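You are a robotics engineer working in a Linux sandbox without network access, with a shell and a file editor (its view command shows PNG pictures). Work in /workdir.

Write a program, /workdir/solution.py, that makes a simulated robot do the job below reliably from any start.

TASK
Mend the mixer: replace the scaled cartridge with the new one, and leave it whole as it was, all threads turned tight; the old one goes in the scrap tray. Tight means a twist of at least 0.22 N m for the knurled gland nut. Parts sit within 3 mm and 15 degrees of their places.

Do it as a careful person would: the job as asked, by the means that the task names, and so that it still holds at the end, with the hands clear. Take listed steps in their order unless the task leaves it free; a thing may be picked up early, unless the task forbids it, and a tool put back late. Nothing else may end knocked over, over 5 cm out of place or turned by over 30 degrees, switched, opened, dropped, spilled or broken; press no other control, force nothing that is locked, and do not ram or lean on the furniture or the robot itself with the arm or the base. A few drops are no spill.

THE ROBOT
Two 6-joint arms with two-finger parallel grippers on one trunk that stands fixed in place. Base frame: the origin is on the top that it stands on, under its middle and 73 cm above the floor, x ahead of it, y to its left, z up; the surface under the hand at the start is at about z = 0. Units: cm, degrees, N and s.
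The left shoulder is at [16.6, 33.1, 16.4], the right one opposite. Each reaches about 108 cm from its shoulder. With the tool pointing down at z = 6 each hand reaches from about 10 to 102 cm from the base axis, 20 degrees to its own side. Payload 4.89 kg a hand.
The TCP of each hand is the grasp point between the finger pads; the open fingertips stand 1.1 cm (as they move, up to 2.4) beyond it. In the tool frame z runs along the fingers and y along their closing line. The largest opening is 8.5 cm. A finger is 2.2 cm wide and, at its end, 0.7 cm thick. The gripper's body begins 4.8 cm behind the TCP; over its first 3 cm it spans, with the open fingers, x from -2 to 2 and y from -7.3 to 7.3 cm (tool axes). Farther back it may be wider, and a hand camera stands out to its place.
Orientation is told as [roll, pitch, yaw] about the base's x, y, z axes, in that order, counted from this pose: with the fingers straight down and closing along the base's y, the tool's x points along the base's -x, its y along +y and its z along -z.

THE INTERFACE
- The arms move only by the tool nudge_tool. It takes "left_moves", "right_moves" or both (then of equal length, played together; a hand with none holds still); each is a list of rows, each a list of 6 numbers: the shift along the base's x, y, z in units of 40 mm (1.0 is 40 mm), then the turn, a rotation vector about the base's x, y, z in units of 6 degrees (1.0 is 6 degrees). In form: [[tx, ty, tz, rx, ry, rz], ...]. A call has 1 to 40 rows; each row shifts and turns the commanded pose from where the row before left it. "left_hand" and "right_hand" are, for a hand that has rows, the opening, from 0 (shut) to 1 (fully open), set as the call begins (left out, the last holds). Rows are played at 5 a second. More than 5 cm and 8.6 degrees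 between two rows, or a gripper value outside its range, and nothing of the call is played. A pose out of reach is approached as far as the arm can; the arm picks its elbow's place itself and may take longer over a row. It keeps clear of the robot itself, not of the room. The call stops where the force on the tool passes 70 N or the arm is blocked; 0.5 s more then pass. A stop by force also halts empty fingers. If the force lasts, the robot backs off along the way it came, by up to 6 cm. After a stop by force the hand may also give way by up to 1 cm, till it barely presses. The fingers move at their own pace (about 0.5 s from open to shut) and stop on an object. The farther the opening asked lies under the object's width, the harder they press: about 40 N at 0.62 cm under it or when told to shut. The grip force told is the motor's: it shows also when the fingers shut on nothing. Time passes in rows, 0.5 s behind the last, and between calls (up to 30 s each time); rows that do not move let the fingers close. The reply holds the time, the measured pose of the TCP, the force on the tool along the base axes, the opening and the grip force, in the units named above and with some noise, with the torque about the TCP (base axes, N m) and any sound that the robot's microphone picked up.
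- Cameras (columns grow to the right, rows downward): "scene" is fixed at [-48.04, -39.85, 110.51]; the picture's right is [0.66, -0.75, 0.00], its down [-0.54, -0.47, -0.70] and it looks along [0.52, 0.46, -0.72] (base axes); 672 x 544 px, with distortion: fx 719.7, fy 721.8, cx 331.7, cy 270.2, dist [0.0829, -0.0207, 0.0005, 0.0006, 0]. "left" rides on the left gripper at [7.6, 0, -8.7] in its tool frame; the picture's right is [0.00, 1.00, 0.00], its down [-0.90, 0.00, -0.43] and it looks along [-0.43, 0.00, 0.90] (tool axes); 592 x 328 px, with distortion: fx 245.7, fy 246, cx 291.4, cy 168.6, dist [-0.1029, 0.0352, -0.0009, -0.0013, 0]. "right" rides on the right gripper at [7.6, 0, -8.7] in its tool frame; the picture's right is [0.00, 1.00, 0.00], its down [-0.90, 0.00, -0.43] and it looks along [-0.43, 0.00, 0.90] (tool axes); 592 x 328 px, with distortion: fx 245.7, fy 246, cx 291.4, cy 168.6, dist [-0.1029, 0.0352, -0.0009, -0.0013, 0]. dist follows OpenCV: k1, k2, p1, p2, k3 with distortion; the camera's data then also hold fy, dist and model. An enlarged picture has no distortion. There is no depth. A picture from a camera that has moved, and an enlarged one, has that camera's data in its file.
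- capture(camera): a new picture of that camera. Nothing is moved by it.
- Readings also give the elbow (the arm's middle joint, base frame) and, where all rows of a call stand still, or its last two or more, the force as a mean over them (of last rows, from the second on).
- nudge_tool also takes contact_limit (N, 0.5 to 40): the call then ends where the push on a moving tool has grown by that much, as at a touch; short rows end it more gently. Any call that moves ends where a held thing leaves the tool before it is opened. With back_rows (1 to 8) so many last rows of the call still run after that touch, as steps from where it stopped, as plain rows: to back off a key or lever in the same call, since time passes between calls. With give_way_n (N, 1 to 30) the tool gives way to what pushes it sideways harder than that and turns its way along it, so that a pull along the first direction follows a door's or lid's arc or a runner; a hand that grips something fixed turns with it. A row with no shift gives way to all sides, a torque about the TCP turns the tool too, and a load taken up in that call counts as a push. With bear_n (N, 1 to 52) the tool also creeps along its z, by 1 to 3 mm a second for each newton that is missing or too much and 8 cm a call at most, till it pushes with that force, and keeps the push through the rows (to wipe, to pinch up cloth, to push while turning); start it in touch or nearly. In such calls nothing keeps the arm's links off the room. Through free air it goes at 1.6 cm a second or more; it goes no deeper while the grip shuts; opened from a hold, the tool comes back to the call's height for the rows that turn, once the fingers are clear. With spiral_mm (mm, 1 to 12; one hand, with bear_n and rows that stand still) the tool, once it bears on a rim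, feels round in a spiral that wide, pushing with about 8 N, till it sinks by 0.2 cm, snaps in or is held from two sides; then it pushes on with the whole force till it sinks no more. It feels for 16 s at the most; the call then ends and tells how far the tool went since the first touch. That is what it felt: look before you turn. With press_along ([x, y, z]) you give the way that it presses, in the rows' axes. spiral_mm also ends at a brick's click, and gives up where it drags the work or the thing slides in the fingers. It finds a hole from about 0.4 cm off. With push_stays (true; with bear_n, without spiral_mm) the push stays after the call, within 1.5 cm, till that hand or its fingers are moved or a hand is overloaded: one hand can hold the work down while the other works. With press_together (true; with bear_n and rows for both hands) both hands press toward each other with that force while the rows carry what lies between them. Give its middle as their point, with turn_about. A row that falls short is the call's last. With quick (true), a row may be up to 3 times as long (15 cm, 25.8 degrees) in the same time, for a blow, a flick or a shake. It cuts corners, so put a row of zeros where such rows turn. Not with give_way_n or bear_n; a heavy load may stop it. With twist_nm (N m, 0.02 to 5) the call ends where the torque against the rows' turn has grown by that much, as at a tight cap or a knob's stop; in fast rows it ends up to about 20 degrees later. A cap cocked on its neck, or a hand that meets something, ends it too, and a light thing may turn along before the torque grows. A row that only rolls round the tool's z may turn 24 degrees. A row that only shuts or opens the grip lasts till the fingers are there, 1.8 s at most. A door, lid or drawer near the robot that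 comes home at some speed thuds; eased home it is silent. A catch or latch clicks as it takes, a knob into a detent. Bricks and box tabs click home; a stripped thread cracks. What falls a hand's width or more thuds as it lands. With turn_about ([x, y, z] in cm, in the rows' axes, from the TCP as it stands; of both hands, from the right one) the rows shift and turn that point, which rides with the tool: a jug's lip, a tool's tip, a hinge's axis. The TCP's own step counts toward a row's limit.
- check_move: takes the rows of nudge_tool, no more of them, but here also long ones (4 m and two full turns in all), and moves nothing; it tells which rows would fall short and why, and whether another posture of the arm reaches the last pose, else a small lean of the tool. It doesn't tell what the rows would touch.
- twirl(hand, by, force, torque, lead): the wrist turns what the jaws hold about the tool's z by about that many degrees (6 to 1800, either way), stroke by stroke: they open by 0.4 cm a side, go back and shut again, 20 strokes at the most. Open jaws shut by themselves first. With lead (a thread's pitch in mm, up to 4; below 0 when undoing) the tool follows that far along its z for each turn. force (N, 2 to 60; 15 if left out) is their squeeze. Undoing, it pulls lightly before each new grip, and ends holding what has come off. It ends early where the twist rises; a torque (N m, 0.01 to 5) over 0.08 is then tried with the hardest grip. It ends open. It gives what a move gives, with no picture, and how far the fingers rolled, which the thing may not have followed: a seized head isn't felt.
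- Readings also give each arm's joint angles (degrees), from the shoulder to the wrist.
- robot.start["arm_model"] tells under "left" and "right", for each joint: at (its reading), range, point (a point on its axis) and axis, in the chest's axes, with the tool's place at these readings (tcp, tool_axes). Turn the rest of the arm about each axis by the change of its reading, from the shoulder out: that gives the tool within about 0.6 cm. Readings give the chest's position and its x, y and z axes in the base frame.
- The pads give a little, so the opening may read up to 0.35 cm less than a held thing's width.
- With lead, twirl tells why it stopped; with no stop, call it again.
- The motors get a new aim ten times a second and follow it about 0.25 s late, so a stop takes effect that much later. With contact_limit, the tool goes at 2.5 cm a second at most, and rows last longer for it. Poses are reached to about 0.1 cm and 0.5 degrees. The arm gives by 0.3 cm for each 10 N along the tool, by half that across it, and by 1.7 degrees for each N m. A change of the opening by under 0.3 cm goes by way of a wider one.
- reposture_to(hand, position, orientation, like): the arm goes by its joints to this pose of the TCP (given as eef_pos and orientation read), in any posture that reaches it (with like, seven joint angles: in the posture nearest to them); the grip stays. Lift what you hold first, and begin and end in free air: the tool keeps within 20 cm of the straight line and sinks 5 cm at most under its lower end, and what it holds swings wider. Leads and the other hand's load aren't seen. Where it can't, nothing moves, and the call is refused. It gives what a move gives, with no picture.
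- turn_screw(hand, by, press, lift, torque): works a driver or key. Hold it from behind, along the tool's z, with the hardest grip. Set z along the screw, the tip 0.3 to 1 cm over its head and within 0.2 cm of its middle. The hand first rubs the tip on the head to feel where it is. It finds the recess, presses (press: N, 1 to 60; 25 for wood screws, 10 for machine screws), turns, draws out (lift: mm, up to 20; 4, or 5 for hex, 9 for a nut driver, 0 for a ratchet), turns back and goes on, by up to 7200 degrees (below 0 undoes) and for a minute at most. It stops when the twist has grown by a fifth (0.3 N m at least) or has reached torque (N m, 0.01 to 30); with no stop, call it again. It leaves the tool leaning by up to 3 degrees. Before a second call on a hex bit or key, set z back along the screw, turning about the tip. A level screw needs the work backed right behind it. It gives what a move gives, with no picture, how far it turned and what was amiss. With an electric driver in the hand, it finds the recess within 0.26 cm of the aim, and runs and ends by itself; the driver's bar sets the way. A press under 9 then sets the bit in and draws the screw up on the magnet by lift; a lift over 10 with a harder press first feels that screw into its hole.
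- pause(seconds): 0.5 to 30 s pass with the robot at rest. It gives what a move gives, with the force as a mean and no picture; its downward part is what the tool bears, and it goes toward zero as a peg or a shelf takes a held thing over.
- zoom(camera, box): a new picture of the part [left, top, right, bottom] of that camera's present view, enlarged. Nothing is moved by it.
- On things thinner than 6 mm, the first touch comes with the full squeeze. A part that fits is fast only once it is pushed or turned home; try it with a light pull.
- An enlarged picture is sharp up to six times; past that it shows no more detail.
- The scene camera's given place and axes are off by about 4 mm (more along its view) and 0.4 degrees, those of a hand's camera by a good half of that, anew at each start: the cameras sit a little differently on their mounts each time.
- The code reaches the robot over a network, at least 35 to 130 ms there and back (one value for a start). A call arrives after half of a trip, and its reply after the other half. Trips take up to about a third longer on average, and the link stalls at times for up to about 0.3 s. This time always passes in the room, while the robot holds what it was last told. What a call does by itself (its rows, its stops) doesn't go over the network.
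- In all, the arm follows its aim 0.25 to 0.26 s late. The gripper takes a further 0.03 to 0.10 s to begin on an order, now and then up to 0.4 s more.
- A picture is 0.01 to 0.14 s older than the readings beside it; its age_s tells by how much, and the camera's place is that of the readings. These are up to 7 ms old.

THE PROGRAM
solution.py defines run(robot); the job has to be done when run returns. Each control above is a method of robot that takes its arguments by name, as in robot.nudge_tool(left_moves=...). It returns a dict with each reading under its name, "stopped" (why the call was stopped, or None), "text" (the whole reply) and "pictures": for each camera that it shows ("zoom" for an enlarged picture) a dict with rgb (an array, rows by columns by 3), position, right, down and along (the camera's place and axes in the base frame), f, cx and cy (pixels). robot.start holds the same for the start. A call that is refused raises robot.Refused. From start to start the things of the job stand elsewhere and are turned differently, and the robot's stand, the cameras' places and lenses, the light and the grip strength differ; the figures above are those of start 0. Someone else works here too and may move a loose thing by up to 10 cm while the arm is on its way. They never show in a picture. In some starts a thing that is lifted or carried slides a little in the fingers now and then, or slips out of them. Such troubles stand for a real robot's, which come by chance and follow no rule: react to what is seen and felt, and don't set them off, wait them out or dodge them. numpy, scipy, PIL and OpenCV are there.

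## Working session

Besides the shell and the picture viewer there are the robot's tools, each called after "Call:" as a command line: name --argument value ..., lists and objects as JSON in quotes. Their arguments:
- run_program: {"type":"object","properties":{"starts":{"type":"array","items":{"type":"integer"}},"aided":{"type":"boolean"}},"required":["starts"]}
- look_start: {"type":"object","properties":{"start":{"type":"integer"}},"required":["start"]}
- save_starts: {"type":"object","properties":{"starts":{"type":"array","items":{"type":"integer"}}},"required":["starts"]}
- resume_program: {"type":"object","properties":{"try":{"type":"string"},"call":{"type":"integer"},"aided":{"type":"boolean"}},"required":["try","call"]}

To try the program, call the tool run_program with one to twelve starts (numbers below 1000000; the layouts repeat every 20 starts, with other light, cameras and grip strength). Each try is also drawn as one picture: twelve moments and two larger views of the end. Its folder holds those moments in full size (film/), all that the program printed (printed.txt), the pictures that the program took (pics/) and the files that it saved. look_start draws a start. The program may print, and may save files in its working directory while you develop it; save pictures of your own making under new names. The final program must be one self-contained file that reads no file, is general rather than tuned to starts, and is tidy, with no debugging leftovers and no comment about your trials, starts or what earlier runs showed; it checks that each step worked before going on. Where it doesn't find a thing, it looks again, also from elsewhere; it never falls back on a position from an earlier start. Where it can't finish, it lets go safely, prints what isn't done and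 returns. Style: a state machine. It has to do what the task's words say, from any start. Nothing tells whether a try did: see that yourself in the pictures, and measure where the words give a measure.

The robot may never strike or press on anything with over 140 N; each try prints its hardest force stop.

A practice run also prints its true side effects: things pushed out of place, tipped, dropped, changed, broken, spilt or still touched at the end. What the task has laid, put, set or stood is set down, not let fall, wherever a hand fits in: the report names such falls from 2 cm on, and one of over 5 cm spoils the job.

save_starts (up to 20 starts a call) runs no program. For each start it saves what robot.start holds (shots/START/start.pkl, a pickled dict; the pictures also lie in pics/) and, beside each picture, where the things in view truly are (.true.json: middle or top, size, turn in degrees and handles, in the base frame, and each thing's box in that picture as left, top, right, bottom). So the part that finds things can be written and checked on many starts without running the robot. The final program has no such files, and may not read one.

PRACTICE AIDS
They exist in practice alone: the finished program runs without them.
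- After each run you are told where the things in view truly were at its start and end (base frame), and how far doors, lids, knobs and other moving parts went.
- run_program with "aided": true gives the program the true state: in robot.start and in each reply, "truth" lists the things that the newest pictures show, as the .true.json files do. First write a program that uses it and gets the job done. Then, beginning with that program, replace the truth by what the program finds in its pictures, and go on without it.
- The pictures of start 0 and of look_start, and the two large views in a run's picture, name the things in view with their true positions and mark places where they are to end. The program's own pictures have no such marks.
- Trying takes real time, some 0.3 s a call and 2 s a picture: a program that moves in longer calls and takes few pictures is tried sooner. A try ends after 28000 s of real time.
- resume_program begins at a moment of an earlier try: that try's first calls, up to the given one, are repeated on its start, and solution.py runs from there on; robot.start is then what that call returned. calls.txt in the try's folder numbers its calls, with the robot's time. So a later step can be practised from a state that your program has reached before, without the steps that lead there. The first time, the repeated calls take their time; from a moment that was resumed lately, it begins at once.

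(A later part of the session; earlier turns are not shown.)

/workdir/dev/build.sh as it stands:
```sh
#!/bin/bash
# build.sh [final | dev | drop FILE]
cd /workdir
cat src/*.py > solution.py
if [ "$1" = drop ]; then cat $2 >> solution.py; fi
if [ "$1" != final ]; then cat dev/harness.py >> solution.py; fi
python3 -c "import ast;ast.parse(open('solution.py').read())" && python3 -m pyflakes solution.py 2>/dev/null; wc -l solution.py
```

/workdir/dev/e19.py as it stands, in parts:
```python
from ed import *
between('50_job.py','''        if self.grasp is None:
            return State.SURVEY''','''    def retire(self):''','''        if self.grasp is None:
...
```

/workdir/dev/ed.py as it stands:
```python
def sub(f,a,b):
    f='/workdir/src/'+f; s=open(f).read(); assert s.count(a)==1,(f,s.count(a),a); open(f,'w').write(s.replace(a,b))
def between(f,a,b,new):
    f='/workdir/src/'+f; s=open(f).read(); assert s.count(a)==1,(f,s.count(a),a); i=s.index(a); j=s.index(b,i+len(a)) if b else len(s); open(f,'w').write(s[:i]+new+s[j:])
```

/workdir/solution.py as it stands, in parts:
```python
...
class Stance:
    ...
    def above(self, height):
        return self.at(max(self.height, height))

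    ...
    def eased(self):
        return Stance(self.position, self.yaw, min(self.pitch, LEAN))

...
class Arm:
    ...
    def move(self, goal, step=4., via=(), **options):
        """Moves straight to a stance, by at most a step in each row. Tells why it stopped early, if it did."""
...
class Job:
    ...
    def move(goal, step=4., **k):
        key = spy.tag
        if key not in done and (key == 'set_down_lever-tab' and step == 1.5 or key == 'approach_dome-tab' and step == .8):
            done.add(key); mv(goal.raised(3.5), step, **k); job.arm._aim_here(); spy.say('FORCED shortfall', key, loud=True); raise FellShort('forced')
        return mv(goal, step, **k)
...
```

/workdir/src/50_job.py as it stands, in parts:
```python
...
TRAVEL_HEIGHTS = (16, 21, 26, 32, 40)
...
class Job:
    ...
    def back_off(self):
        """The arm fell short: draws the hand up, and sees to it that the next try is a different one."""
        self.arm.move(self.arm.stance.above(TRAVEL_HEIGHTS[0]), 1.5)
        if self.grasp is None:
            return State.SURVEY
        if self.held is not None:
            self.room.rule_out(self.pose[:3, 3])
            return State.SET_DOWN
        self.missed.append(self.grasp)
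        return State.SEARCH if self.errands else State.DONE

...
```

```bash
cd /workdir/dev; python3 - <<'EOF'
from ed import *
sub('50_job.py',"self.arm.move(self.arm.stance.above(TRAVEL_HEIGHTS[0]), 1.5)","self.arm.move(self.arm.stance.above(TRAVEL_HEIGHTS[0]).eased(), 1.5)")
EOF
cd ..; dev/build.sh final; awk 'length>120' solution.py; cat src/10_geometry.py src/20_shapes.py src/30_vision.py
```

```text
1556 solution.py
"""Mend the mixer: strip it, change its cartridge and build it up again.

Lengths are in cm, angles in degrees, poses are 4 x 4 matrices in the base frame.
"""
import copy
import itertools
import math
import re
from collections import Counter
from dataclasses import dataclass, replace
from enum import Enum
from functools import cached_property

import cv2
import numpy as np
from scipy.optimize import least_squares
from scipy.spatial.transform import Rotation

UP = np.array([0., 0., 1.])


# ---------------------------------------------------------------- geometry

def turn(axes, *angles):
    return Rotation.from_euler(axes, angles if len(angles) > 1 else angles[0], degrees=True).as_matrix()


def frame(position=(0, 0, 0), rotation=np.eye(3)):
    pose = np.eye(4)
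    pose[:3, :3], pose[:3, 3] = rotation, position
    return pose


def apply(pose, points):
    return np.asarray(points, float) @ pose[:3, :3].T + pose[:3, 3]


def inverse(pose):
    return np.linalg.inv(pose)


def unit(vectors):
    vectors = np.asarray(vectors, float)
    return vectors / (np.linalg.norm(vectors, axis=-1, keepdims=True) + 1e-12)


def wrap(angle, period=360.):
    return (angle + period / 2) % period - period / 2


def bearing(vector):
    return math.degrees(math.atan2(vector[1], vector[0]))


def towards(angle):
    return np.array([math.cos(math.radians(angle)), math.sin(math.radians(angle)), 0.])


def angle_between(a, b):
    return math.degrees(math.acos(np.clip(unit(a) @ unit(b), -1, 1)))


def at_height(point, z):
    return np.array([point[0], point[1], z], float)


def apart(a, b):
    """Distance between two points as seen from above."""
    return math.hypot(a[0] - b[0], a[1] - b[1])


def grid(xs, ys):
    x, y = np.meshgrid(xs, ys, indexing='ij')
    return np.stack([x, y, np.zeros(x.shape)], -1)


def corners(low, high):
    return np.array(list(itertools.product(*zip(low, high))), float)


def prism(radius, top):
    return np.array([radius * towards(angle) + z * UP for angle in range(0, 360, 30) for z in (0, top)])


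# ---------------------------------------------------------------- shapes

class Shape:
    """A turned body with blocks on it, which knows the edges that a camera sees of it.

    profile: (radius, height) corners, anticlockwise; blocks: (middle, size) pairs;
    marks: (radius, height) of circles painted on faces that look up.
    """
    CELL, FACETS, SPACING = .02, 60, .15

    def __init__(self, profile=(), blocks=(), marks=()):
        self.profile = np.array(profile, float).reshape(-1, 2)
        self.blocks = [(np.array(middle, float), np.array(size, float) / 2) for middle, size in blocks]
        edges = [*self._turned_edges(), *self._block_edges()]
        edges += [self._circle(mark, (0, 1), (0, 1), True) for mark in marks]
        self.points, self.tangents, self.left, self.right, self.sharp = map(np.concatenate, zip(*edges))
        self.low, self.high = self.points.min(0), self.points.max(0)
        self.section = np.zeros((600, 200), np.uint8)
        if len(self.profile):
            cv2.fillPoly(self.section, [np.int32(self.profile / self.CELL + (0, 10))], 1)
            self.section = cv2.erode(self.section, np.ones((5, 5)))

    def _revolve(self, vector, shift=0.):
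        angles = (np.arange(self.FACETS) + shift) * 2 * np.pi / self.FACETS
        return np.c_[vector[0] * np.cos(angles), vector[0] * np.sin(angles), np.full(self.FACETS, vector[1])]

    def _circle(self, corner, left, right, sharp):
        along = self._revolve(corner, .5) - self._revolve(corner, -.5)
        return self._revolve(corner), along, self._revolve(left), self._revolve(right), np.full(self.FACETS, sharp)

    def _turned_edges(self):
        sides = np.roll(self.profile, -1, 0) - self.profile
        normals = unit(sides[:, ::-1] * (1, -1))
        for i, (corner, side, normal) in enumerate(zip(self.profile, sides, normals)):
            if corner[0] > 0:
                yield self._circle(corner, normals[i - 1], normal, normals[i - 1] @ normal < .75)
            if abs(normal[0]) > .5 and corner[0] > 0:
                count = math.ceil(np.linalg.norm(side) / self.SPACING)
                for k in range(count):
                    yield (self._revolve(corner + side * (k + .5) / count), self._revolve(side / count),
                           self._revolve(normal, -.5), self._revolve(normal, .5), np.zeros(self.FACETS, bool))

    def _block_edges(self):
        for middle, half in self.blocks:
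            for a, b, c in (np.roll(np.eye(3), k, 0) for k in range(3)):
                count = int(np.clip(2 * (half @ a) / self.SPACING, 2, 40))
                steps = (2 * np.arange(count)[:, None] + 1) / count - 1
                for left, right in ((b, c), (b, -c), (-b, c), (-b, -c)):
                    yield (middle + half * (steps * a + left + right),
                           *(np.tile(v, (count, 1)) for v in (2 * half * a / count, left, right)), np.ones(count, bool))

    def holds(self, points):
        rows = np.clip(points[..., 2] / self.CELL + 10, 0, len(self.section) - 1)
        columns = np.minimum(np.hypot(points[..., 0], points[..., 1]) / self.CELL, self.section.shape[1] - 1)
        inside = self.section[rows.astype(int), columns.astype(int)] > 0
        for middle, half in self.blocks:
            inside |= (np.abs(points - middle) < half - 2 * self.CELL).all(-1)
        return inside

    def hides(self, pose, points, eye, depth=6.):
        """Which points have this shape within some depth before them, as seen from the eye."""
        local = inverse(pose)
        points, eye = apply(local, points), apply(local, eye)
        steps = depth * np.linspace(0, 1, 36)[:, None] ** 1.6
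        return self.holds(points[:, None] + steps * unit(eye - points)[:, None]).any(1)

    def outline(self, pose, eye):
        """Points and tangents of the edges seen from the eye."""
        sight = apply(inverse(pose), eye) - self.points
        left, right = (sight * self.left).sum(1) > 0, (sight * self.right).sum(1) > 0
        chosen = (left != right) | (self.sharp & left)
        points, tangents = apply(pose, self.points[chosen]), self.tangents[chosen] @ pose[:3, :3].T
        seen = ~self.hides(pose, points, eye)
        return points[seen], tangents[seen]


def shoulder(radius, top, rounding):
    """The corners of a rounded upper rim."""
    angles = np.linspace(0, np.pi / 2, 5)
    return [(radius - rounding * (1 - math.cos(a)), top - rounding * (1 - math.sin(a))) for a in angles]


def disc(radius):
    return Shape(marks=[(radius, 0)])


@dataclass(frozen=True)
class Kind:
    """What is known of a part. Its own frame has the origin on the axis at its foot, and z up the axis."""
    name: str
    shape: Shape
    colour: str
    seat: float         # height of its foot in the mixer
    hold: float         # height of the TCP over its foot when it is held
    width: float        # the opening that holds it
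    period: int         # it looks the same after this turn about its axis; 0: after any
    rests: tuple        # the other ways in which it can lie on a level, as tilt and turn about its axis
    grips: tuple        # how it is taken when it lies: point between the pads, their line (None: across), opening


BODY = Shape([(1.27, .8), (2.4, .8), (2.4, 5), (1.6, 5), (1.6, 6.3), (1.27, 6.3)])
CARTRIDGE = Shape([(0, 0), (1.24, 0), (1.24, 3.17), (.77, 3.17), (.77, 5.05), (0, 5.05)],
                  [((0, 0, 5.7), (.56, .85, 1.4)), ((0, 0, 1.81), (.49, 3.08, .58))])
NEW = Kind('new cartridge', CARTRIDGE,
           'blue', seat=4., hold=5.9, width=1.6, period=180, rests=((90, 0), (90, 45), (90, -45), (105, 0)),
           grips=(((0, 0, 4.6), None, 1.6), ((0, 0, 1.2), None, 2.75)))
OLD = replace(NEW, name='scaled cartridge', colour='cream')
RING = Kind('pressure ring', Shape([(.85, 0), (1.48, 0), (1.48, .76), (.85, .76)]),
            'pale', seat=7.2, hold=2.52, width=2.9, period=0, rests=((90, 0),),
            grips=(((0, 0, .38), None, 2.9), ((0, 0, .6), None, 2.9)))
NUT = Kind('gland nut', Shape([(1.7, 0), (2.03, 0), (2.03, 2.85), (1.89, 2.99), (.89, 2.99), (.89, 2.72), (1.7, 2.72)]),
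           'brass', seat=5.4, hold=3.05, width=4.05, period=0, rests=((90, 0), (180, 0)),
           grips=(((0, 0, 1.6), None, 4.05),))
DOME = Kind('dome', Shape([(2.13, 0), (2.39, 0), *shoulder(2.39, 3.9, .56),
                           (.94, 3.9), (.94, 3.6), (1.7, 3.6), (2.13, 3.1)]),
            'pale', seat=5., hold=3.5, width=4.7, period=0, rests=NUT.rests,
            grips=(((0, 0, 1.9), None, 4.7),))
LEVER = Kind('lever', Shape([(0, 0), (1.29, 0), *shoulder(1.29, 2.11, .17), (0, 2.11)],
                            [((-3.1, 0, 1.65), (4.1, 1.4, .4))], [(.47, 2.14)]),
             'pale', seat=9., hold=2.55, width=2.6, period=360, rests=((90, 97), (90, -97), (180, 0), (90, 0)),
             grips=(((0, 0, 1.55), (0, 1, 0), 2.6), ((0, 0, 0), (1, 0, 0), 2.6), ((0, 0, 0), None, 2.6),
                    ((-1.93, 0, 1.55), (1, 0, 0), 6.45), ((-1.93, 0, 1.05), (1, 0, 0), 6.45)))


# ---------------------------------------------------------------- pictures

FINGERTIPS = ((0, 1., 2.6, 4.7, 6.5, 8.5), (2.4, 2.43, 2.39, 2.16, 1.77, 1.1))
HAND_CAMERA = frame((7.55, 0, -8.68), turn('YZ', -25.5, 90))
# Bounds of the tints, counted from the tint of the table.
COLOURS = {'table': ((-.1, -.12, -9), (.1, .12, 9)),
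           'red': ((.4, -.35, -9), (9, 9, 9)),
           'blue': ((-9, .4, -9), (.12, 9, 9)),
           'brass': ((.2, -9, -9), (.8, -.4, 9)),
           'cream': ((.2, -.4, -.5), (.45, 0, 9)),
           'pale': ((.12, -.05, -.15), (.4, .35, 9)),
           'dark': ((.1, .08, -9), (.4, .35, -.05)),
           'slate': ((.1, .12, -9), (.25, .25, 9))}


def fingertip(opening):
    """How far the fingertips stand beyond the TCP."""
    return float(np.interp(opening, *FINGERTIPS))


def tint(rgb):
    """Red over green, blue over green and brightness, as logarithms."""
    logs = np.log(np.asarray(rgb, np.float32) + 6)
    return np.stack([logs[..., 0] - logs[..., 1], logs[..., 2] - logs[..., 1], logs.mean(-1)], -1)


def sample(image, pixels):
    pixels = np.asarray(pixels, np.float32)
    flat = pixels.reshape(-1, pixels.shape[-2], 2)
    return cv2.remap(image, flat, None, cv2.INTER_LINEAR).reshape(pixels.shape[:-1] + image.shape[2:])


@dataclass
class Camera:
    """What is learnt of the hand camera: its pose in the tool frame, and the tint that it gives the table."""
    mount: np.ndarray
    table: np.ndarray = None


class View:
    """A picture of the hand camera, freed of distortion, with the pose of the tool that took it."""

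    def __init__(self, picture, camera, tool, opening):
        self.f, self.middle = picture['f'], np.array([picture['cx'], picture['cy']])
        self.camera, self.tool, self.opening, self.rgb = camera, tool, opening, picture['rgb']
        self.remount(camera.mount)
        if 'dist' in picture:
            real, ideal = (np.array([[self.f, 0, self.middle[0]], [0, fy, self.middle[1]], [0, 0, 1]])
                           for fy in (picture['fy'], self.f))
            self.rgb = cv2.undistort(self.rgb, real, np.array(picture['dist'], float), None, ideal)
        self.size = np.array(self.rgb.shape[1::-1])
        self._blurred = {}

    def remount(self, mount):
        camera = self.tool @ mount
        self.eye, self.axes = camera[:3, 3], camera[:3, :3]

    def project(self, points):
        local = (points - self.eye) @ self.axes
        return self.middle + self.f * local[..., :2] / np.maximum(local[..., 2:], .1)

    def scale(self, point):
        """Pixels to the cm at a point."""
        return self.f / max((point - self.eye) @ self.axes[:, 2], .1)

    def on_level(self, pixels, z):
        local = (np.asarray(pixels, float) - self.middle) / self.f
        rays = local @ self.axes[:, :2].T + self.axes[:, 2]
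        return self.eye + rays * (z - self.eye[2]) / np.minimum(rays[..., 2:], -.05)

    def shows(self, points):
        """Which points lie in the picture and not behind the fingers."""
        pixels = self.project(points)
        inside = ((pixels > 3) & (pixels < self.size - 4)).all(-1)
        local = inverse(self.tool)
        eye = apply(local, self.eye)
        rays = apply(local, points) - eye
        past = np.maximum(rays[..., 2] / (fingertip(self.opening) + .1 - eye[2]), rays[..., 0] / (-1.2 - eye[0]))
        passing = eye + rays / np.maximum(past, 1)[..., None]
        return inside & ~((passing[..., 0] < 1.25) & (np.abs(passing[..., 1]) > self.opening / 2 - .03))

    @cached_property
    def tints(self):
        return tint(cv2.GaussianBlur(self.rgb.astype(np.float32), (0, 0), 1.))

    def coloured(self, colour):
        """A mask of the pixels that have a colour."""
        low, high = COLOURS[colour] + self.camera.table
        return ((self.tints > low) & (self.tints < high)).all(-1).astype(np.float32)

    @cached_property
    def edges(self):
        """Thin edges: each pixel holds strength * (cos, sin) of twice the direction across its edge."""
        image = cv2.GaussianBlur(self.rgb.astype(np.float32), (0, 0), 1.)
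        image /= cv2.GaussianBlur(image.mean(2), (0, 0), 12)[..., None] + 25
        dx, dy = cv2.Sobel(image, -1, 1, 0) / 8, cv2.Sobel(image, -1, 0, 1) / 8
        best = np.argmax(dx * dx + dy * dy, 2)[..., None]
        dx, dy = np.take_along_axis(dx, best, 2)[..., 0], np.take_along_axis(dy, best, 2)[..., 0]
        size = np.hypot(dx, dy) + 1e-6
        faint = max(2.5 * float(np.median(size)), .006)
        thin = cv2.Canny(np.int16(dx * 1e4), np.int16(dy * 1e4), faint * 1e4, faint * 1.6e4, L2gradient=True) > 0
        strength = thin / (size * (size + faint))
        return np.dstack([(dx * dx - dy * dy) * strength, 2 * dx * dy * strength])

    def edge_strength(self, pixels, normals, blur):
        """Near 1 where an edge with that normal runs through the pixel, 0 where none is within the blur."""
        if blur not in self._blurred:
            self._blurred[blur] = cv2.GaussianBlur(self.edges, (0, 0), blur) * np.float32(blur * math.sqrt(2 * np.pi))
        found = sample(self._blurred[blur], pixels)
        x, y = normals[..., 0], normals[..., 1]
        return np.clip(found[..., 0] * (x * x - y * y) + found[..., 1] * 2 * x * y, 0, 1)

    def outline(self, shape, pose, others=()):
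        """A shape's edges in this picture: points, pixels, normals and the share of each in the whole outline."""
        points, tangents = shape.outline(pose, self.eye)
        along = self.project(points + tangents) - self.project(points)
        lengths = np.linalg.norm(along, axis=1)
        shown = self.shows(points)
        for other in others:
            shown &= ~other[0].hides(other[1], points, self.eye)
        shares = lengths[shown] / max(lengths[shown].sum(), .6 * lengths.sum(), 1e-6)
        return points[shown], self.project(points[shown]), unit(along[shown, ::-1] * (1, -1)), shares

    def without(self, shape, pose):
        """This picture without the edges that a shape accounts for."""
        view = copy.copy(self)
        view.edges, view._blurred = self.edges.copy(), {}
        for pixel in self.outline(shape, pose)[1]:
            cv2.circle(view.edges, np.int32(pixel.round()).tolist(), round(.1 * self.scale(pose[:3, 3])), (0, 0), -1)
        return view


def match(shape, pose, view, others=()):
    """How much of a shape's outline the picture bears out, from 0 to 1."""
    points, pixels, normals, shares = view.outline(shape, pose, others)
    return float(view.edge_strength(pixels, normals, 1.5) @ shares) if len(points) else 0.


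def shift(shape, pose, view, shifts, blur):
    """The pose, moved by the one of some shifts at which the shape matches best, and that rough match."""
    points, _, normals, shares = view.outline(shape, pose)
    if len(points) < 8:
        return pose, 0.
    every = math.ceil(len(points) / 120)
    pixels = view.project(points[::every] + shifts[:, None])
    scores = view.edge_strength(pixels, normals[::every], max(1.5, round(blur))) @ shares[::every] * every
    return frame(shifts[scores.argmax()]) @ pose, scores.max()


def settle(shape, pose, views, freedom, reach=.15, axes=np.eye(3), others=()):
    """Draws a shape's outline onto the edges within reach of it.

    freedom: how far the pose may be off, as three shifts along and three turns about the axes.
    """
    slack = np.array(freedom, float) * np.repeat([1, np.pi / 180], 3)
    used = np.zeros(6)
    steps = np.linspace(-2.5, 2.5, 21)
    for progress in np.r_[np.linspace(0, 1, 8), 1, 1]:
        pivot = apply(pose, (0, 0, (shape.low[2] + shape.high[2]) / 2))
        normal_matrix, pull = np.eye(6), -used
        for view in views:
            points, pixels, normals, shares = view.outline(shape, pose, others)
            if len(points) < 8:
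                continue
            blur = max(reach * view.scale(pivot), 1.5) ** (1 - progress) * 1.5 ** progress
            found = view.edge_strength(pixels[:, None] + blur * steps[:, None] * normals[:, None], normals[:, None], .8)
            found = found * np.exp(-steps ** 2 / 2)
            weights = 150 * shares * np.minimum(found.sum(1) * blur / 8, 1) / blur ** 2
            offsets = blur * (found @ steps) / (found.sum(1) + 1e-6)
            depth = (points - view.eye) @ view.axes[:, 2]
            slope = np.c_[view.f * normals, -((pixels - view.middle) * normals).sum(1)] @ view.axes.T / depth[:, None]
            jacobian = np.c_[slope @ axes, np.cross(points - pivot, slope) @ axes] * slack
            normal_matrix = normal_matrix + jacobian.T @ (jacobian * weights[:, None])
            pull = pull + jacobian.T @ (weights * offsets)
        step = np.linalg.solve(normal_matrix, pull)
        used = used + step
        move, spin = (step * slack).reshape(2, 3) @ axes.T
        pose = frame(pivot + move, Rotation.from_rotvec(spin).as_matrix()) @ frame(-pivot) @ pose
    return pose
```

```bash
cd /workdir; cat src/35_finding.py src/45_grasps.py
```

```text
# ---------------------------------------------------------------- finding

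SEEN, SURE = .5, .6     # the match from which a part counts as seen, and from which no better one is sought
DOUBT = .08             # by how much an unusual pose has to match better than a usual one
MARKS = [(disc(.39), (x, y, .9)) for x in (-3.8, 3.8) for y in (-5.8, 5.8)] + [(disc(.47), (-.08, 0, 11.14))]


def table_tint(views):
    """The table fills most of the space before the robot."""
    points = grid(np.arange(10, 45), np.arange(-25, 35))
    tints = [sample(view.tints, view.project(points))[view.shows(points)] for view in views]
    return np.median(np.concatenate(tints), 0)


def share(views, colour, points):
    """For each point, in what share of the pictures that show it it has a colour."""
    shown = np.array([view.shows(points) for view in views])
    hits = np.array([sample(view.coloured(colour), view.project(points)) for view in views])
    return ((hits * shown).sum(0) / np.maximum(shown.sum(0), 1)).astype(np.float32)


def find_box(inside, around, size, least):
    """The pose of the rectangle that has most of one map inside it and of another round it, or None."""
    span = np.arange(-(half := int(math.hypot(*size[:2]) / 2 / CELL) + 4), half + 1) * CELL
    best, found = least, None
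    for yaw in range(-90, 90, 2):
        gap = beyond(frame(rotation=turn('z', yaw)), size, grid(span, span))
        means = [cv2.filter2D(image, -1, zone / np.float32(zone.sum()), borderType=cv2.BORDER_CONSTANT)
                 for image, zone in ((inside, gap < 0), (around, np.abs(gap - .75) < .75))]
        score = means[0] * means[1]
        if score.max() > best:
            best, found = score.max(), frame(MAP.reshape(-1, 3)[score.argmax()], turn('z', yaw))
    return found


def find_bare(views):
    """A map of where any picture shows the table itself."""
    return np.float32(share(views, 'table', MAP) > .1)


def find_tray(views):
    red = share(views, 'red', MAP + TRAY[2] * UP)
    return find_box(red, 1 - red, TRAY, .5)


def find_leaflet(bare):
    return find_box(1 - bare, bare, LEAFLET, .3)


def find_plate(views, bare):
    return find_box(share(views, 'dark', MAP + PLATE[2] * UP), bare, PLATE, .25)


def slide(shape, pose, view, reach, step):
    """The pose, moved over the table to where the shape matches best, and that match."""
    shifts = grid(*[np.arange(-reach, reach + step / 2, step)] * 2).reshape(-1, 3)
    return shift(shape, pose, view, shifts, step * view.scale(pose[:3, 3]))


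def sight_marks(view, mixer):
    """The plate's screws and the lever's dot: where each is on the mixer, and where in the picture."""
    for shape, point in MARKS:
        pose, _ = slide(shape, frame(apply(mixer, point)), view, 1., .08)
        pose = settle(shape, pose, [view], (.3, .3, 0, 0, 0, 0), .08)
        if match(shape, pose, view) > .62:
            yield view, point, view.project(pose[:3, 3])


def calibrate(sightings, mixer):
    """The camera's mount and the mixer's pose that agree best with the sightings, and how many of them agree."""
    def poses(values):
        return (HAND_CAMERA @ frame(values[:3], turn('xyz', *values[3:6])),
                frame((*values[6:8], 0)) @ mixer @ frame(rotation=turn('z', values[8])))

    def misses(values):
        mount, pose = poses(values)
        for view, _, _ in sightings:
            view.remount(mount)
        pixels = [view.project(apply(pose, point)) - pixel for view, point, pixel in sightings]
        return np.r_[np.ravel(pixels) / .4, values / (.2, .2, .33, .25, .25, .25, 1, 1, 3)]

    best = least_squares(misses, np.zeros(9), loss='soft_l1').x
    return *poses(best), int((np.abs(misses(best)[:-9]).reshape(-1, 2).max(1) < 3).sum())


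def face_spout(mixer, view):
    """Of the plate's two ways round, the one in which the lever points along -x, as the spout does."""
    return max((mixer @ frame(rotation=turn('z', yaw)) for yaw in (0, 180)),
               key=lambda pose: slide(LEVER.shape, pose @ frame(LEVER.seat * UP), view, 1., .1)[1])


def middle(kind, pose):
    return apply(pose, kind.shape.high[2] / 2 * UP)


def put_down(kind, rotation, point, level):
    """The pose of a part that is turned so and rests on a level, with its middle over a point."""
    lowest = (kind.shape.points @ rotation[2]).min()
    return frame(at_height(point - middle(kind, frame(rotation=rotation)), level - lowest), rotation)


def resting_turns(kind):
    for tilt, roll in ((0, 0), *kind.rests):
        for yaw in range(0, 360 if tilt % 180 else max(kind.period, 1), 15):
            yield turn('ZYZ', yaw, tilt, roll)


def patches(kind, view, room):
    """Where the table holds patches of a part's colour and size that nothing else accounts for."""
    mask = np.uint8(view.coloured(kind.colour))
    for solid in room.tall_things(but=kind):
        mask[solid.shadow(view, 5) > 0] = 0
    gap = 2 * int(.15 * view.f / view.eye[2]) + 1
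    _, _, stats, centres = cv2.connectedComponentsWithStats(cv2.morphologyEx(mask, cv2.MORPH_OPEN, np.ones((gap, gap))))
    for area, point in zip(stats[1:, cv2.CC_STAT_AREA], view.on_level(centres[1:], 1.5)):
        inside = (point[:2] > MAP[0, 0, :2]).all() and (point[:2] < MAP[-1, -1, :2]).all()
        if inside and 1 < area / view.scale(point) ** 2 < 40 and view.shows(point):
            yield point


def best(fits):
    return max(fits, key=lambda fit: fit[1], default=(None, 0.))


def likeliest(fits, count):
    return [pose for pose, _ in sorted(fits, key=lambda fit: -fit[1])[:count]]


def refit(kind, pose, view, reach, others=()):
    """The pose of a part that rests about so within some reach, or propped up by something, and its match."""
    lying = abs(pose[2, 2]) < .9
    lean, spin = 5 if lying and kind.period else 0, 10 if lying or kind.period else 0
    pose, _ = slide(kind.shape, pose, view, reach, reach / 12)
    fits = []
    for freedom, doubt in (((.4, .4, 0, lean, lean, spin), 0), ((.4, .4, .3, 10, 10, spin), DOUBT)):
        for near in (.3, .1):
            pose = settle(kind.shape, pose, [view], freedom, near, others=others)
        if not doubt or -.15 < apply(pose, kind.shape.points)[:, 2].min() < PLATE[2] + .15:
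            fits.append((pose, match(kind.shape, pose, view, others) - doubt))
    return best(fits)


def looks_like(kind, pose, view):
    """Whether a fit has the part's colour; the plate looks as pale where it shines, but keeps its slate hue.

    A ring that is seen edge-on doesn't count, as any straight edge looks like that.
    """
    inside = Solid(pose, kind.shape.points).shadow(view)
    own, slate = ((view.coloured(colour) * inside).sum() for colour in (kind.colour, 'slate'))
    edge_on = kind is RING and abs(unit(view.eye - pose[:3, 3]) @ pose[:3, 2]) < .2
    return own > .2 * inside.sum() and slate < .75 * inside.sum() and not edge_on


def lies_free(kind, pose, view, room):
    """Whether a fit looks like the part, and has table, plate or tray round it; a drawing on the leaflet has not."""
    solid, border = Solid(pose, kind.shape.points), int(.4 * view.scale(pose[:3, 3]))
    around = solid.shadow(view, 2 * border) - solid.shadow(view, border)
    ground = np.max([view.coloured(colour) for colour in ('table', 'dark', 'red')], 0)
    gap = min(other.distance(middle(kind, pose)) for other in room.tall_things(but=kind))
    return gap > .5 and looks_like(kind, pose, view) and (ground * around).sum() > .5 * around.sum()


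def find_resting(kind, point, view, room):
    """The pose of a part that rests in any way near a point, and its match."""
    guesses = [put_down(kind, rotation, point, room.level(point)) for rotation in resting_turns(kind)]
    rough = [slide(kind.shape, pose, view, 2.4, .2) for pose in guesses]
    fits = [refit(kind, pose, view, .6) for pose in likeliest(rough, 8)]
    return best(fit for fit in fits if lies_free(kind, fit[0], view, room))


def sink(kind, pose, view, shape, place):
    """The pose, moved along the line of sight to where the part meets the table or a shape in some place."""
    shifts = np.outer(np.arange(-1.5, 1.5, .05), unit(middle(kind, pose) - view.eye))
    points = apply(pose, kind.shape.points[::3]) + shifts[:, None]
    meets = (shape.holds(apply(inverse(place), points)) | (points[..., 2] < 0)).any(1)
    return frame(shifts[meets.argmax() - 1]) @ pose if meets.any() and not meets[0] else pose


def find_on_part(kind, other, view, room):
    """The pose of a part that has come to rest on another one or against it, and its match."""
    under = other.shape, room.parts[other]
    view, point, fits = view.without(*under), middle(other, under[1]), []
    solid, rests = room.solid(other), list(resting_turns(kind))
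    leans = [turn('ZYZ', way, tilt, -way) for tilt in (20, 45) for way in range(0, 360, 30)]
    for level, (rotations, lean) in itertools.product((0, solid.points[:, 2].max()), ((rests, 0), (leans, 10))):
        rough = [slide(kind.shape, put_down(kind, rotation, point, level), view, 4., .25) for rotation in rotations]
        for pose in likeliest(rough, 3):
            for near in (.3, .1, .1):
                pose = sink(kind, pose, view, *under) if near < .3 else pose
                pose = settle(kind.shape, pose, [view], (.4, .4, 0, lean, lean, 10), near, others=[under])
            points = apply(pose, kind.shape.points)
            if solid.distance(points).min() < .5 and looks_like(kind, pose, view):
                overlap = other.shape.holds(apply(inverse(under[1]), points)).mean()
                fits.append((pose, match(kind.shape, pose, view, [under]) - DOUBT * bool(lean) - 2 * overlap))
    return best(fits)


def find_on_mixer(kind, view, room):
    """The pose of a part that sits on the mixer, home or not, and its match."""
    lifts, body = np.outer(np.arange(-.2, 3.6, .05), UP), [(BODY, room.mixer)]
    rough = [shift(kind.shape, room.seat(kind) @ frame(rotation=turn('z', yaw)), view, lifts, 2.)
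             for yaw in range(0, max(kind.period, 1), 15)]
    pose = settle(kind.shape, best(rough)[0], [view], (.01, .01, .3, .3, .3, 8 if kind.period else 0), .1, others=body)
    home = pose[2, 3] < kind.seat + .6
    fits = [(pose, match(kind.shape, pose, view, body) - (0 if home else DOUBT))]
    if fits[0][1] < SURE or not home:
        fits += cocked_fits(kind, pose[:3, :3], view, room)
    return best(fits)


def cocked_fits(kind, rotation, view, room):
    """Poses in which a part may hang aslant on the mixer, and their matches."""
    seat, body = room.seat(kind)[:3, 3], [(BODY, room.mixer)]
    shifts = np.concatenate([grid(*[np.arange(-1.6, 1.7, .2)] * 2).reshape(-1, 3) + lift * UP for lift in (1, 2, 3, 4)])
    leans = [turn('ZYZ', way, tilt, -way) for tilt in range(10, 90, 15) for way in range(0, 360, 30)]
    rough = [shift(kind.shape, frame(seat, lean @ rotation), view, shifts, .15 * view.scale(seat)) for lean in leans]
    for pose in [room.parts[kind], *likeliest(rough, 5)]:
        for near in (.3, .1):
            pose = settle(kind.shape, pose, [view], (.4, .4, .6, 10, 10, 10 if kind.period else 0), near, others=body)
        if pose[2, 3] > kind.seat + .4 and room.on_mixer(pose) and looks_like(kind, pose, view):
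            yield pose, match(kind.shape, pose, view, body) - DOUBT


def find_in_hand(kind, pose, view):
    """The pose of a held part that should be about there, and its match.

    It slides mostly along the fingers; more than that is believed only if it matches clearly better.
    """
    axes, spin = view.tool[:3, :3], 5 if kind.period else 0
    fits = []
    for across, freedom, doubt in ((0, (.01, .04, .3, 0, 0, spin), 0), (.6, (.2, .04, .3, 1, 6, spin), DOUBT)):
        slips = grid(np.arange(-across, across + .01, .075), np.arange(-.9, .91, .075)).reshape(-1, 3)
        shifts = slips[:, (0, 2, 1)] @ axes.T
        fit = settle(kind.shape, shift(kind.shape, pose, view, shifts, 2.)[0], [view], freedom, .1, axes)
        fits.append((fit, match(kind.shape, fit, view) - doubt))
    return best(fits)


# ---------------------------------------------------------------- grasps

YAWS = sorted(range(-165, 181, 15), key=abs)
DETOUR = 1.             # the cost of a grasp that only moves a part to a better place


@dataclass(frozen=True, eq=False)
class Grasp:
    """A way to take a part."""
    stance: Stance
    width: float
    resting: np.ndarray     # how the part is turned when it is set down, for a hand without yaw
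    cost: float
    direct: bool = False    # whether it holds the part as is needed to fit it

    @property
    def opening(self):
        return min(self.width + 2, WIDEST)

    def distance(self, other):
        """How unlike another grasp it is; 20 degrees count as much as 1 cm."""
        a, b = self.stance, other.stance
        return (np.linalg.norm(a.position - b.position) + math.hypot(a.yaw - b.yaw, a.pitch - b.pitch) / 20
                + abs(self.width - other.width) + abs(self.cost - other.cost))


def upright(pose):
    return pose[2, 2] > .97


def direct_grasps(kind, pose):
    """From straight above; the lever only with its arm between the fingers."""
    facing = bearing(pose[:3, 0])
    for rank, yaw in enumerate(np.add(facing, (0, 15, -15, 180)) if kind is LEVER else YAWS):
        stance = Stance(apply(pose, kind.hold * UP), yaw)
        yield Grasp(stance, kind.width, turn('z', facing - yaw), .01 * rank, direct=True)


def pinches(kind, pose):
    """Where fingers that close along a level line hold a part: the point between them, the hand's yaw and the width."""
    axis, length = pose[:3, 2], kind.shape.high[2]
    for point, line, width in (*kind.grips, (length / 2 * UP, UP, length)):
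        if line is None:
            yaws = [bearing(axis)] if abs(axis[2]) < .97 else range(0, 180, 30)
        else:
            line = pose[:3, :3] @ line
            yaws = [bearing(line) + 90] if abs(line[2]) < .3 else []
        yield from ((point, yaw + flip, width) for yaw in yaws for flip in (0, 180))


def righting(kind, rotation):
    """The swing about y that stands a part up, or lays it on its side if it is upside down; 0 if there is none."""
    x, y, z = rotation[:, 2]
    swing = math.degrees(math.atan2(-x, z))
    if upright(rotation) or abs(y) > .3:
        return 0
    if abs(swing) > 135:
        return 0 if kind is LEVER and abs(rotation[1, 0]) < .97 else (swing - 90) % 360
    # The ring is too low for a hand that leans far: it is set down aslant, and settles by itself.
    return min(swing, 2 * LEAN) if kind is RING else swing


def grip_depth(kind, rotation, point, pitch):
    """How far fingers with that pitch can reach past a point of a resting part and still clear the table."""
    height = apply(put_down(kind, rotation, np.zeros(3), 0), point)[2]
    return min((height - .1 - 1.1 * abs(math.sin(math.radians(pitch)))) / math.cos(math.radians(pitch)), 1.2)


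def other_grasps(kind, pose):
    """Those that help a fallen part to its feet, and those that only move a part."""
    for rank, (point, yaw, width) in enumerate(pinches(kind, pose)):
        rotation = turn('z', -yaw) @ pose[:3, :3]
        ways = [(lean * LEAN, 0, DETOUR + .2 * abs(lean)) for lean in (0, .5, -.5, 1, -1)]
        if swing := righting(kind, rotation):
            ways.append((np.clip(-swing, -LEAN, 45), swing, 0))
        for pitch, swing, cost in ways:
            resting = turn('y', swing) @ rotation
            depth = min(grip_depth(kind, rotation, point, pitch), grip_depth(kind, resting, point, pitch + swing))
            if depth > .2 and -LEAN <= pitch + swing < 80:
                position = apply(Stance(apply(pose, point), yaw, pitch).pose, (depth - fingertip(width)) * UP)
                if kind is LEVER and swing and pose[2, 2] < -.9:
                    position += .5 * towards(yaw)       # only a pad's low corner meets the arm of an overturned lever
                yield Grasp(Stance(position, yaw, pitch), width, resting, cost + .01 * rank)
```

```bash
cd /workdir; grep -c "_Spy\|_RESUME\|truth" solution.py; md5sum solution.py; cp solution.py dev/final_a.txt
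```

```text
0
36e2212a1d7a78237322c2533b53d700  solution.py
```

Call:
run_program --starts '[500,501,502,503,504,505,506,507,508,509,510,511]'

```text
start 500: the program ran to its end; ended at 585 s after 423 calls; force stops 0; side effects: none; picture: runs/060_start500/film.png
truly, at the start (base frame, cm): new cartridge middle [9.2, 16.3, 3.2], turned 48.0 degrees; mixer lever middle [22.0, 20.0, 10.0], turned -90.0 degrees; chrome dome middle [24.0, 20.0, 6.9], turned -90.0 degrees; scrap tray top [25.0, -1.6, 0.4], turned 17.0 degrees; mixer leaflet middle [51.1, 28.3, 13.3], turned -95.0 degrees; scrap tray middle [25.0, -1.6, 1.3], turned 17.0 degrees
truly, at the end (base frame, cm): mixer lever middle [22.0, 20.1, 10.0], turned -90.0 degrees; chrome dome middle [24.0, 20.0, 6.9], turned -88.0 degrees; scaled cartridge middle [25.6, -1.5, 3.6], turned -89.0 degrees; scrap tray top [25.0, -1.6, 0.4], turned 17.0 degrees; mixer leaflet middle [51.1, 28.3, 13.3], turned -95.0 degrees; scrap tray middle [25.0, -1.6, 1.3], turned 17.0 degrees
The gland nut took a twist of 0.32 N m.
The lever slipped from the fingers.
Done: the mixer is whole with its new cartridge, and the scaled one is in the tray.

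start 501: the program ran to its end; ended at 683 s after 572 calls; force stops 0; side effects: none; picture: runs/060_start501/film.png
truly, at the start (base frame, cm): new cartridge middle [30.3, 0.4, 3.2], turned -23.0 degrees; mixer lever middle [22.0, 10.0, 10.0], turned -90.0 degrees; chrome dome middle [24.0, 10.0, 6.9], turned -90.0 degrees; scrap tray top [20.3, -5.6, 0.4], turned -105.0 degrees; mixer leaflet middle [49.1, 6.5, 13.3], turned -100.0 degrees
truly, at the end (base frame, cm): mixer lever middle [22.0, 10.0, 10.0], turned -90.0 degrees; chrome dome middle [24.0, 10.0, 6.9], turned -89.0 degrees; scaled cartridge middle [20.5, -5.5, 3.6], turned -88.0 degrees; scrap tray top [20.3, -5.6, 0.4], turned -105.0 degrees; mixer leaflet middle [49.1, 6.5, 13.3], turned -100.0 degrees; scrap tray middle [20.3, -5.6, 1.3], turned -105.0 degrees
The pressure ring slipped from the fingers.
The gland nut took a twist of 0.24 N m.
The gland nut took a twist of 0.34 N m.
The dome slipped from the fingers.
Done: the mixer is whole with its new cartridge, and the scaled one is in the tray.

start 502: the program ran to its end; ended at 510 s after 409 calls; force stops 0; side effects: none; picture: runs/060_start502/film.png
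truly, at the start (base frame, cm): new cartridge middle [30.2, 32.4, 3.2], turned 69.0 degrees; mixer lever middle [32.0, 20.0, 10.0], turned -90.0 degrees; chrome dome middle [34.0, 20.0, 6.9], turned -90.0 degrees; scrap tray top [18.8, 4.2, 0.4], turned 100.0 degrees; mixer leaflet middle [54.5, 21.1, 13.3], turned -76.0 degrees; scrap tray middle [18.8, 4.2, 1.3], turned 100.0 degrees
truly, at the end (base frame, cm): new cartridge middle [34.0, 20.0, 7.2], turned -93.0 degrees; mixer lever middle [32.0, 20.0, 10.0], turned -90.0 degrees; chrome dome middle [34.0, 20.0, 6.9], turned -87.0 degrees; scaled cartridge middle [18.9, 4.5, 3.6], turned -88.0 degrees; scrap tray top [18.8, 4.2, 0.4], turned 100.0 degrees; mixer leaflet middle [54.5, 21.1, 13.3], turned -76.0 degrees; scrap tray middle [18.8, 4.2, 1.3], turned 100.0 degrees
The gland nut took a twist of 0.36 N m.
The dome is not seen where it was.
Done: the mixer is whole with its new cartridge, and the scaled one is in the tray.

start 503: the program ran to its end; ended at 475 s after 374 calls; force stops 0; side effects: none; picture: runs/060_start503/film.png
truly, at the start (base frame, cm): mixer lever middle [32.0, 15.0, 10.0], turned -90.0 degrees; chrome dome middle [34.0, 15.0, 6.9], turned -90.0 degrees; scrap tray top [24.5, -13.8, 0.4], turned -55.0 degrees; mixer leaflet middle [55.2, 19.3, 13.3], turned -74.0 degrees; scrap tray middle [24.5, -13.8, 1.3], turned -55.0 degrees
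truly, at the end (base frame, cm): mixer lever middle [32.0, 15.0, 10.0], turned -90.0 degrees; chrome dome middle [34.0, 15.0, 6.9], turned -85.0 degrees; scaled cartridge middle [24.5, -13.6, 3.6], turned -88.0 degrees; scrap tray top [24.5, -13.8, 0.4], turned -55.0 degrees; mixer leaflet middle [55.2, 19.3, 13.3], turned -74.0 degrees; scrap tray middle [24.5, -13.8, 1.3], turned -55.0 degrees
The gland nut took a twist of 0.43 N m.
Done: the mixer is whole with its new cartridge, and the scaled one is in the tray.

start 504: the program ran to its end; ended at 706 s after 544 calls; force stops 0; side effects: none; picture: runs/060_start504/film.png
truly, at the start (base frame, cm): new cartridge middle [12.4, -7.9, 3.2], turned -108.0 degrees; mixer lever middle [27.0, 10.0, 10.0], turned -90.0 degrees; chrome dome middle [29.0, 10.0, 6.9], turned -90.0 degrees; scrap tray top [28.6, -5.0, 0.4], turned 8.0 degrees; mixer leaflet middle [56.4, 0.1, 13.3], turned -88.0 degrees; scrap tray middle [28.6, -5.0, 1.3], turned 8.0 degrees
truly, at the end (base frame, cm): mixer lever middle [27.0, 10.0, 10.0], turned -90.0 degrees; chrome dome middle [29.0, 10.0, 6.9], turned 114.0 degrees; scaled cartridge middle [28.5, -5.0, 3.6], turned -90.0 degrees; scrap tray top [28.6, -5.0, 0.4], turned 8.0 degrees; scrap tray middle [28.6, -5.0, 1.3], turned 8.0 degrees; mixer leaflet middle [56.4, 0.1, 13.3], turned -88.0 degrees
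The gland nut took a twist of 0.27 N m.
The dome slipped from the fingers.
The dome slipped from the fingers.
Done: the mixer is whole with its new cartridge, and the scaled one is in the tray.

start 505: the program ran to its end; ended at 521 s after 422 calls; force stops 0; side effects: none; picture: runs/060_start505/film.png
truly, at the start (base frame, cm): new cartridge middle [22.0, -6.4, 3.2], turned -164.0 degrees; mixer lever middle [32.0, 5.0, 10.0], turned -90.0 degrees; chrome dome middle [34.0, 5.0, 6.9], turned -90.0 degrees; scrap tray top [35.9, -16.3, 0.4], turned 29.0 degrees; mixer leaflet middle [60.2, 4.6, 13.3], turned -86.0 degrees; scrap tray middle [35.9, -16.3, 1.3], turned 29.0 degrees
truly, at the end (base frame, cm): mixer lever middle [32.0, 5.0, 10.0], turned -90.0 degrees; chrome dome middle [34.0, 5.0, 6.9], turned -89.0 degrees; scaled cartridge middle [36.0, -16.5, 3.6], turned -88.0 degrees; scrap tray top [35.9, -16.3, 0.4], turned 29.0 degrees; mixer leaflet middle [60.2, 4.6, 13.3], turned -86.0 degrees; scrap tray middle [35.9, -16.3, 1.3], turned 29.0 degrees
The gland nut took a twist of 0.27 N m.
Done: the mixer is whole with its new cartridge, and the scaled one is in the tray.

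start 506: the program ran to its end; ended at 547 s after 398 calls; force stops 0; side effects: none; picture: runs/060_start506/film.png
truly, at the start (base frame, cm): new cartridge middle [14.9, 3.9, 3.2], turned -138.0 degrees; mixer lever middle [22.0, 20.0, 10.0], turned -90.0 degrees; chrome dome middle [24.0, 20.0, 6.9], turned -90.0 degrees; scrap tray top [27.2, -2.4, 0.4], turned 5.0 degrees; mixer leaflet middle [45.9, 20.9, 13.3], turned -88.0 degrees; scrap tray middle [27.2, -2.4, 1.3], turned 5.0 degrees
truly, at the end (base frame, cm): mixer lever middle [22.0, 20.0, 10.0], turned -90.0 degrees; chrome dome middle [24.0, 20.0, 6.9], turned -88.0 degrees; scaled cartridge middle [27.4, -2.5, 3.6], turned -88.0 degrees; scrap tray top [27.2, -2.4, 0.4], turned 5.0 degrees; mixer leaflet middle [45.9, 20.9, 13.3], turned -88.0 degrees; scrap tray middle [27.2, -2.4, 1.3], turned 5.0 degrees
The gland nut took a twist of 0.36 N m.
Done: the mixer is whole with its new cartridge, and the scaled one is in the tray.

start 507: the program ran to its end; ended at 534 s after 393 calls; force stops 0; side effects: none; picture: runs/060_start507/film.png
truly, at the start (base frame, cm): new cartridge middle [28.5, 32.4, 3.2], turned -173.0 degrees; mixer lever middle [32.0, 20.0, 10.0], turned -90.0 degrees; chrome dome middle [34.0, 20.0, 6.9], turned -90.0 degrees; scrap tray top [31.5, -2.2, 0.4], turned -70.0 degrees; mixer leaflet middle [57.2, 14.3, 13.3], turned -85.0 degrees; scrap tray middle [31.5, -2.2, 1.3], turned -70.0 degrees
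truly, at the end (base frame, cm): new cartridge middle [34.0, 20.0, 7.2], turned 90.0 degrees; mixer lever middle [32.0, 20.0, 10.0], turned -90.0 degrees; chrome dome middle [34.0, 20.0, 6.9], turned -90.0 degrees; scaled cartridge middle [31.5, -2.0, 3.6], turned -79.0 degrees; scrap tray top [31.5, -2.2, 0.4], turned -70.0 degrees; mixer leaflet middle [57.2, 14.3, 13.3], turned -85.0 degrees; scrap tray middle [31.5, -2.2, 1.3], turned -70.0 degrees
The gland nut took a twist of 0.41 N m.
Done: the mixer is whole with its new cartridge, and the scaled one is in the tray.

start 508: the program ran to its end; ended at 514 s after 418 calls; force stops 0; side effects: none; picture: runs/060_start508/film.png
truly, at the start (base frame, cm): new cartridge middle [29.1, 8.8, 3.2], turned 67.0 degrees; mixer lever middle [27.0, 20.0, 10.0], turned -90.0 degrees; chrome dome middle [29.0, 20.0, 6.9], turned -90.0 degrees; scrap tray top [29.1, -13.8, 0.4], turned -68.0 degrees; mixer leaflet middle [49.6, 15.9, 13.3], turned -90.0 degrees; scrap tray middle [29.1, -13.8, 1.3], turned -68.0 degrees
truly, at the end (base frame, cm): new cartridge middle [29.0, 20.0, 7.2], turned 89.0 degrees; mixer lever middle [27.1, 20.0, 10.0], turned -90.0 degrees; chrome dome middle [29.0, 20.0, 6.9], turned -90.0 degrees; scaled cartridge middle [29.0, -13.5, 3.6], turned -88.0 degrees; scrap tray top [29.1, -13.8, 0.4], turned -68.0 degrees; mixer leaflet middle [49.6, 15.9, 13.3], turned -90.0 degrees; scrap tray middle [29.1, -13.8, 1.3], turned -68.0 degrees
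The gland nut took a twist of 0.38 N m.
Done: the mixer is whole with its new cartridge, and the scaled one is in the tray.

start 509: the program ran to its end; ended at 793 s after 704 calls; force stops 0; side effects: none; picture: runs/060_start509/film.png
truly, at the start (base frame, cm): new cartridge middle [24.0, -29.6, 3.2], turned -174.0 degrees; mixer lever middle [27.0, 5.0, 10.0], turned -90.0 degrees; chrome dome middle [29.0, 5.0, 6.9], turned -90.0 degrees; scrap tray top [34.5, -26.9, 0.4], turned -87.0 degrees; mixer leaflet middle [53.3, 9.3, 13.3], turned -100.0 degrees; scrap tray middle [34.5, -26.9, 1.3], turned -87.0 degrees
truly, at the end (base frame, cm): mixer lever middle [27.0, 5.0, 10.0], turned -90.0 degrees; chrome dome middle [29.0, 5.0, 6.9], turned -90.0 degrees; scaled cartridge middle [34.5, -27.1, 3.6], turned -89.0 degrees; scrap tray top [34.5, -26.9, 0.4], turned -87.0 degrees; mixer leaflet middle [53.3, 9.3, 13.3], turned -100.0 degrees; scrap tray middle [34.5, -26.9, 1.3], turned -87.0 degrees
The gland nut took a twist of 0.26 N m.
The gland nut took a twist of 0.23 N m.
The gland nut took a twist of 0.21 N m.
The gland nut took a twist of 0.29 N m.
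Done: the mixer is whole with its new cartridge, and the scaled one is in the tray.

start 510: the program ran to its end; ended at 597 s after 435 calls; force stops 0; side effects: none; picture: runs/060_start510/film.png
truly, at the start (base frame, cm): new cartridge middle [9.9, 2.1, 3.2], turned 169.0 degrees; mixer lever middle [22.0, 15.0, 10.0], turned -90.0 degrees; chrome dome middle [24.0, 15.0, 6.9], turned -90.0 degrees; scrap tray top [18.9, -10.8, 0.4], turned -122.0 degrees; mixer leaflet middle [40.5, 18.8, 13.3], turned -86.0 degrees; scrap tray middle [18.9, -10.8, 1.3], turned -122.0 degrees
truly, at the end (base frame, cm): mixer lever middle [22.1, 15.0, 10.0], turned -90.0 degrees; chrome dome middle [24.0, 15.0, 6.9], turned -91.0 degrees; scaled cartridge middle [18.8, -10.6, 3.6], turned -89.0 degrees; scrap tray top [18.9, -10.8, 0.4], turned -122.0 degrees; mixer leaflet middle [40.5, 18.8, 13.3], turned -86.0 degrees; scrap tray middle [18.9, -10.8, 1.3], turned -122.0 degrees
The gland nut took a twist of 0.29 N m.
Done: the mixer is whole with its new cartridge, and the scaled one is in the tray.

start 511: the program ran to its end; ended at 600 s after 474 calls; force stops 0; side effects: none; picture: runs/060_start511/film.png
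truly, at the start (base frame, cm): new cartridge middle [20.2, 1.1, 3.2], turned 40.0 degrees; mixer lever middle [32.0, 5.0, 10.0], turned -90.0 degrees; chrome dome middle [34.0, 5.0, 6.9], turned -90.0 degrees; scrap tray top [33.5, -22.1, 0.4], turned -170.0 degrees; mixer leaflet middle [54.7, 9.6, 13.3], turned -94.0 degrees; scrap tray middle [33.5, -22.1, 1.3], turned -170.0 degrees
truly, at the end (base frame, cm): mixer lever middle [32.1, 5.0, 10.0], turned -90.0 degrees; chrome dome middle [34.0, 5.0, 6.9], turned -89.0 degrees; scaled cartridge middle [33.6, -22.0, 3.6], turned -89.0 degrees; scrap tray top [33.5, -22.1, 0.4], turned -170.0 degrees; mixer leaflet middle [54.7, 9.6, 13.3], turned -94.0 degrees; scrap tray middle [33.5, -22.1, 1.3], turned -170.0 degrees
The gland nut took a twist of 0.25 N m.
The gland nut took a twist of 0.27 N m.
Done: the mixer is whole with its new cartridge, and the scaled one is in the tray.
```

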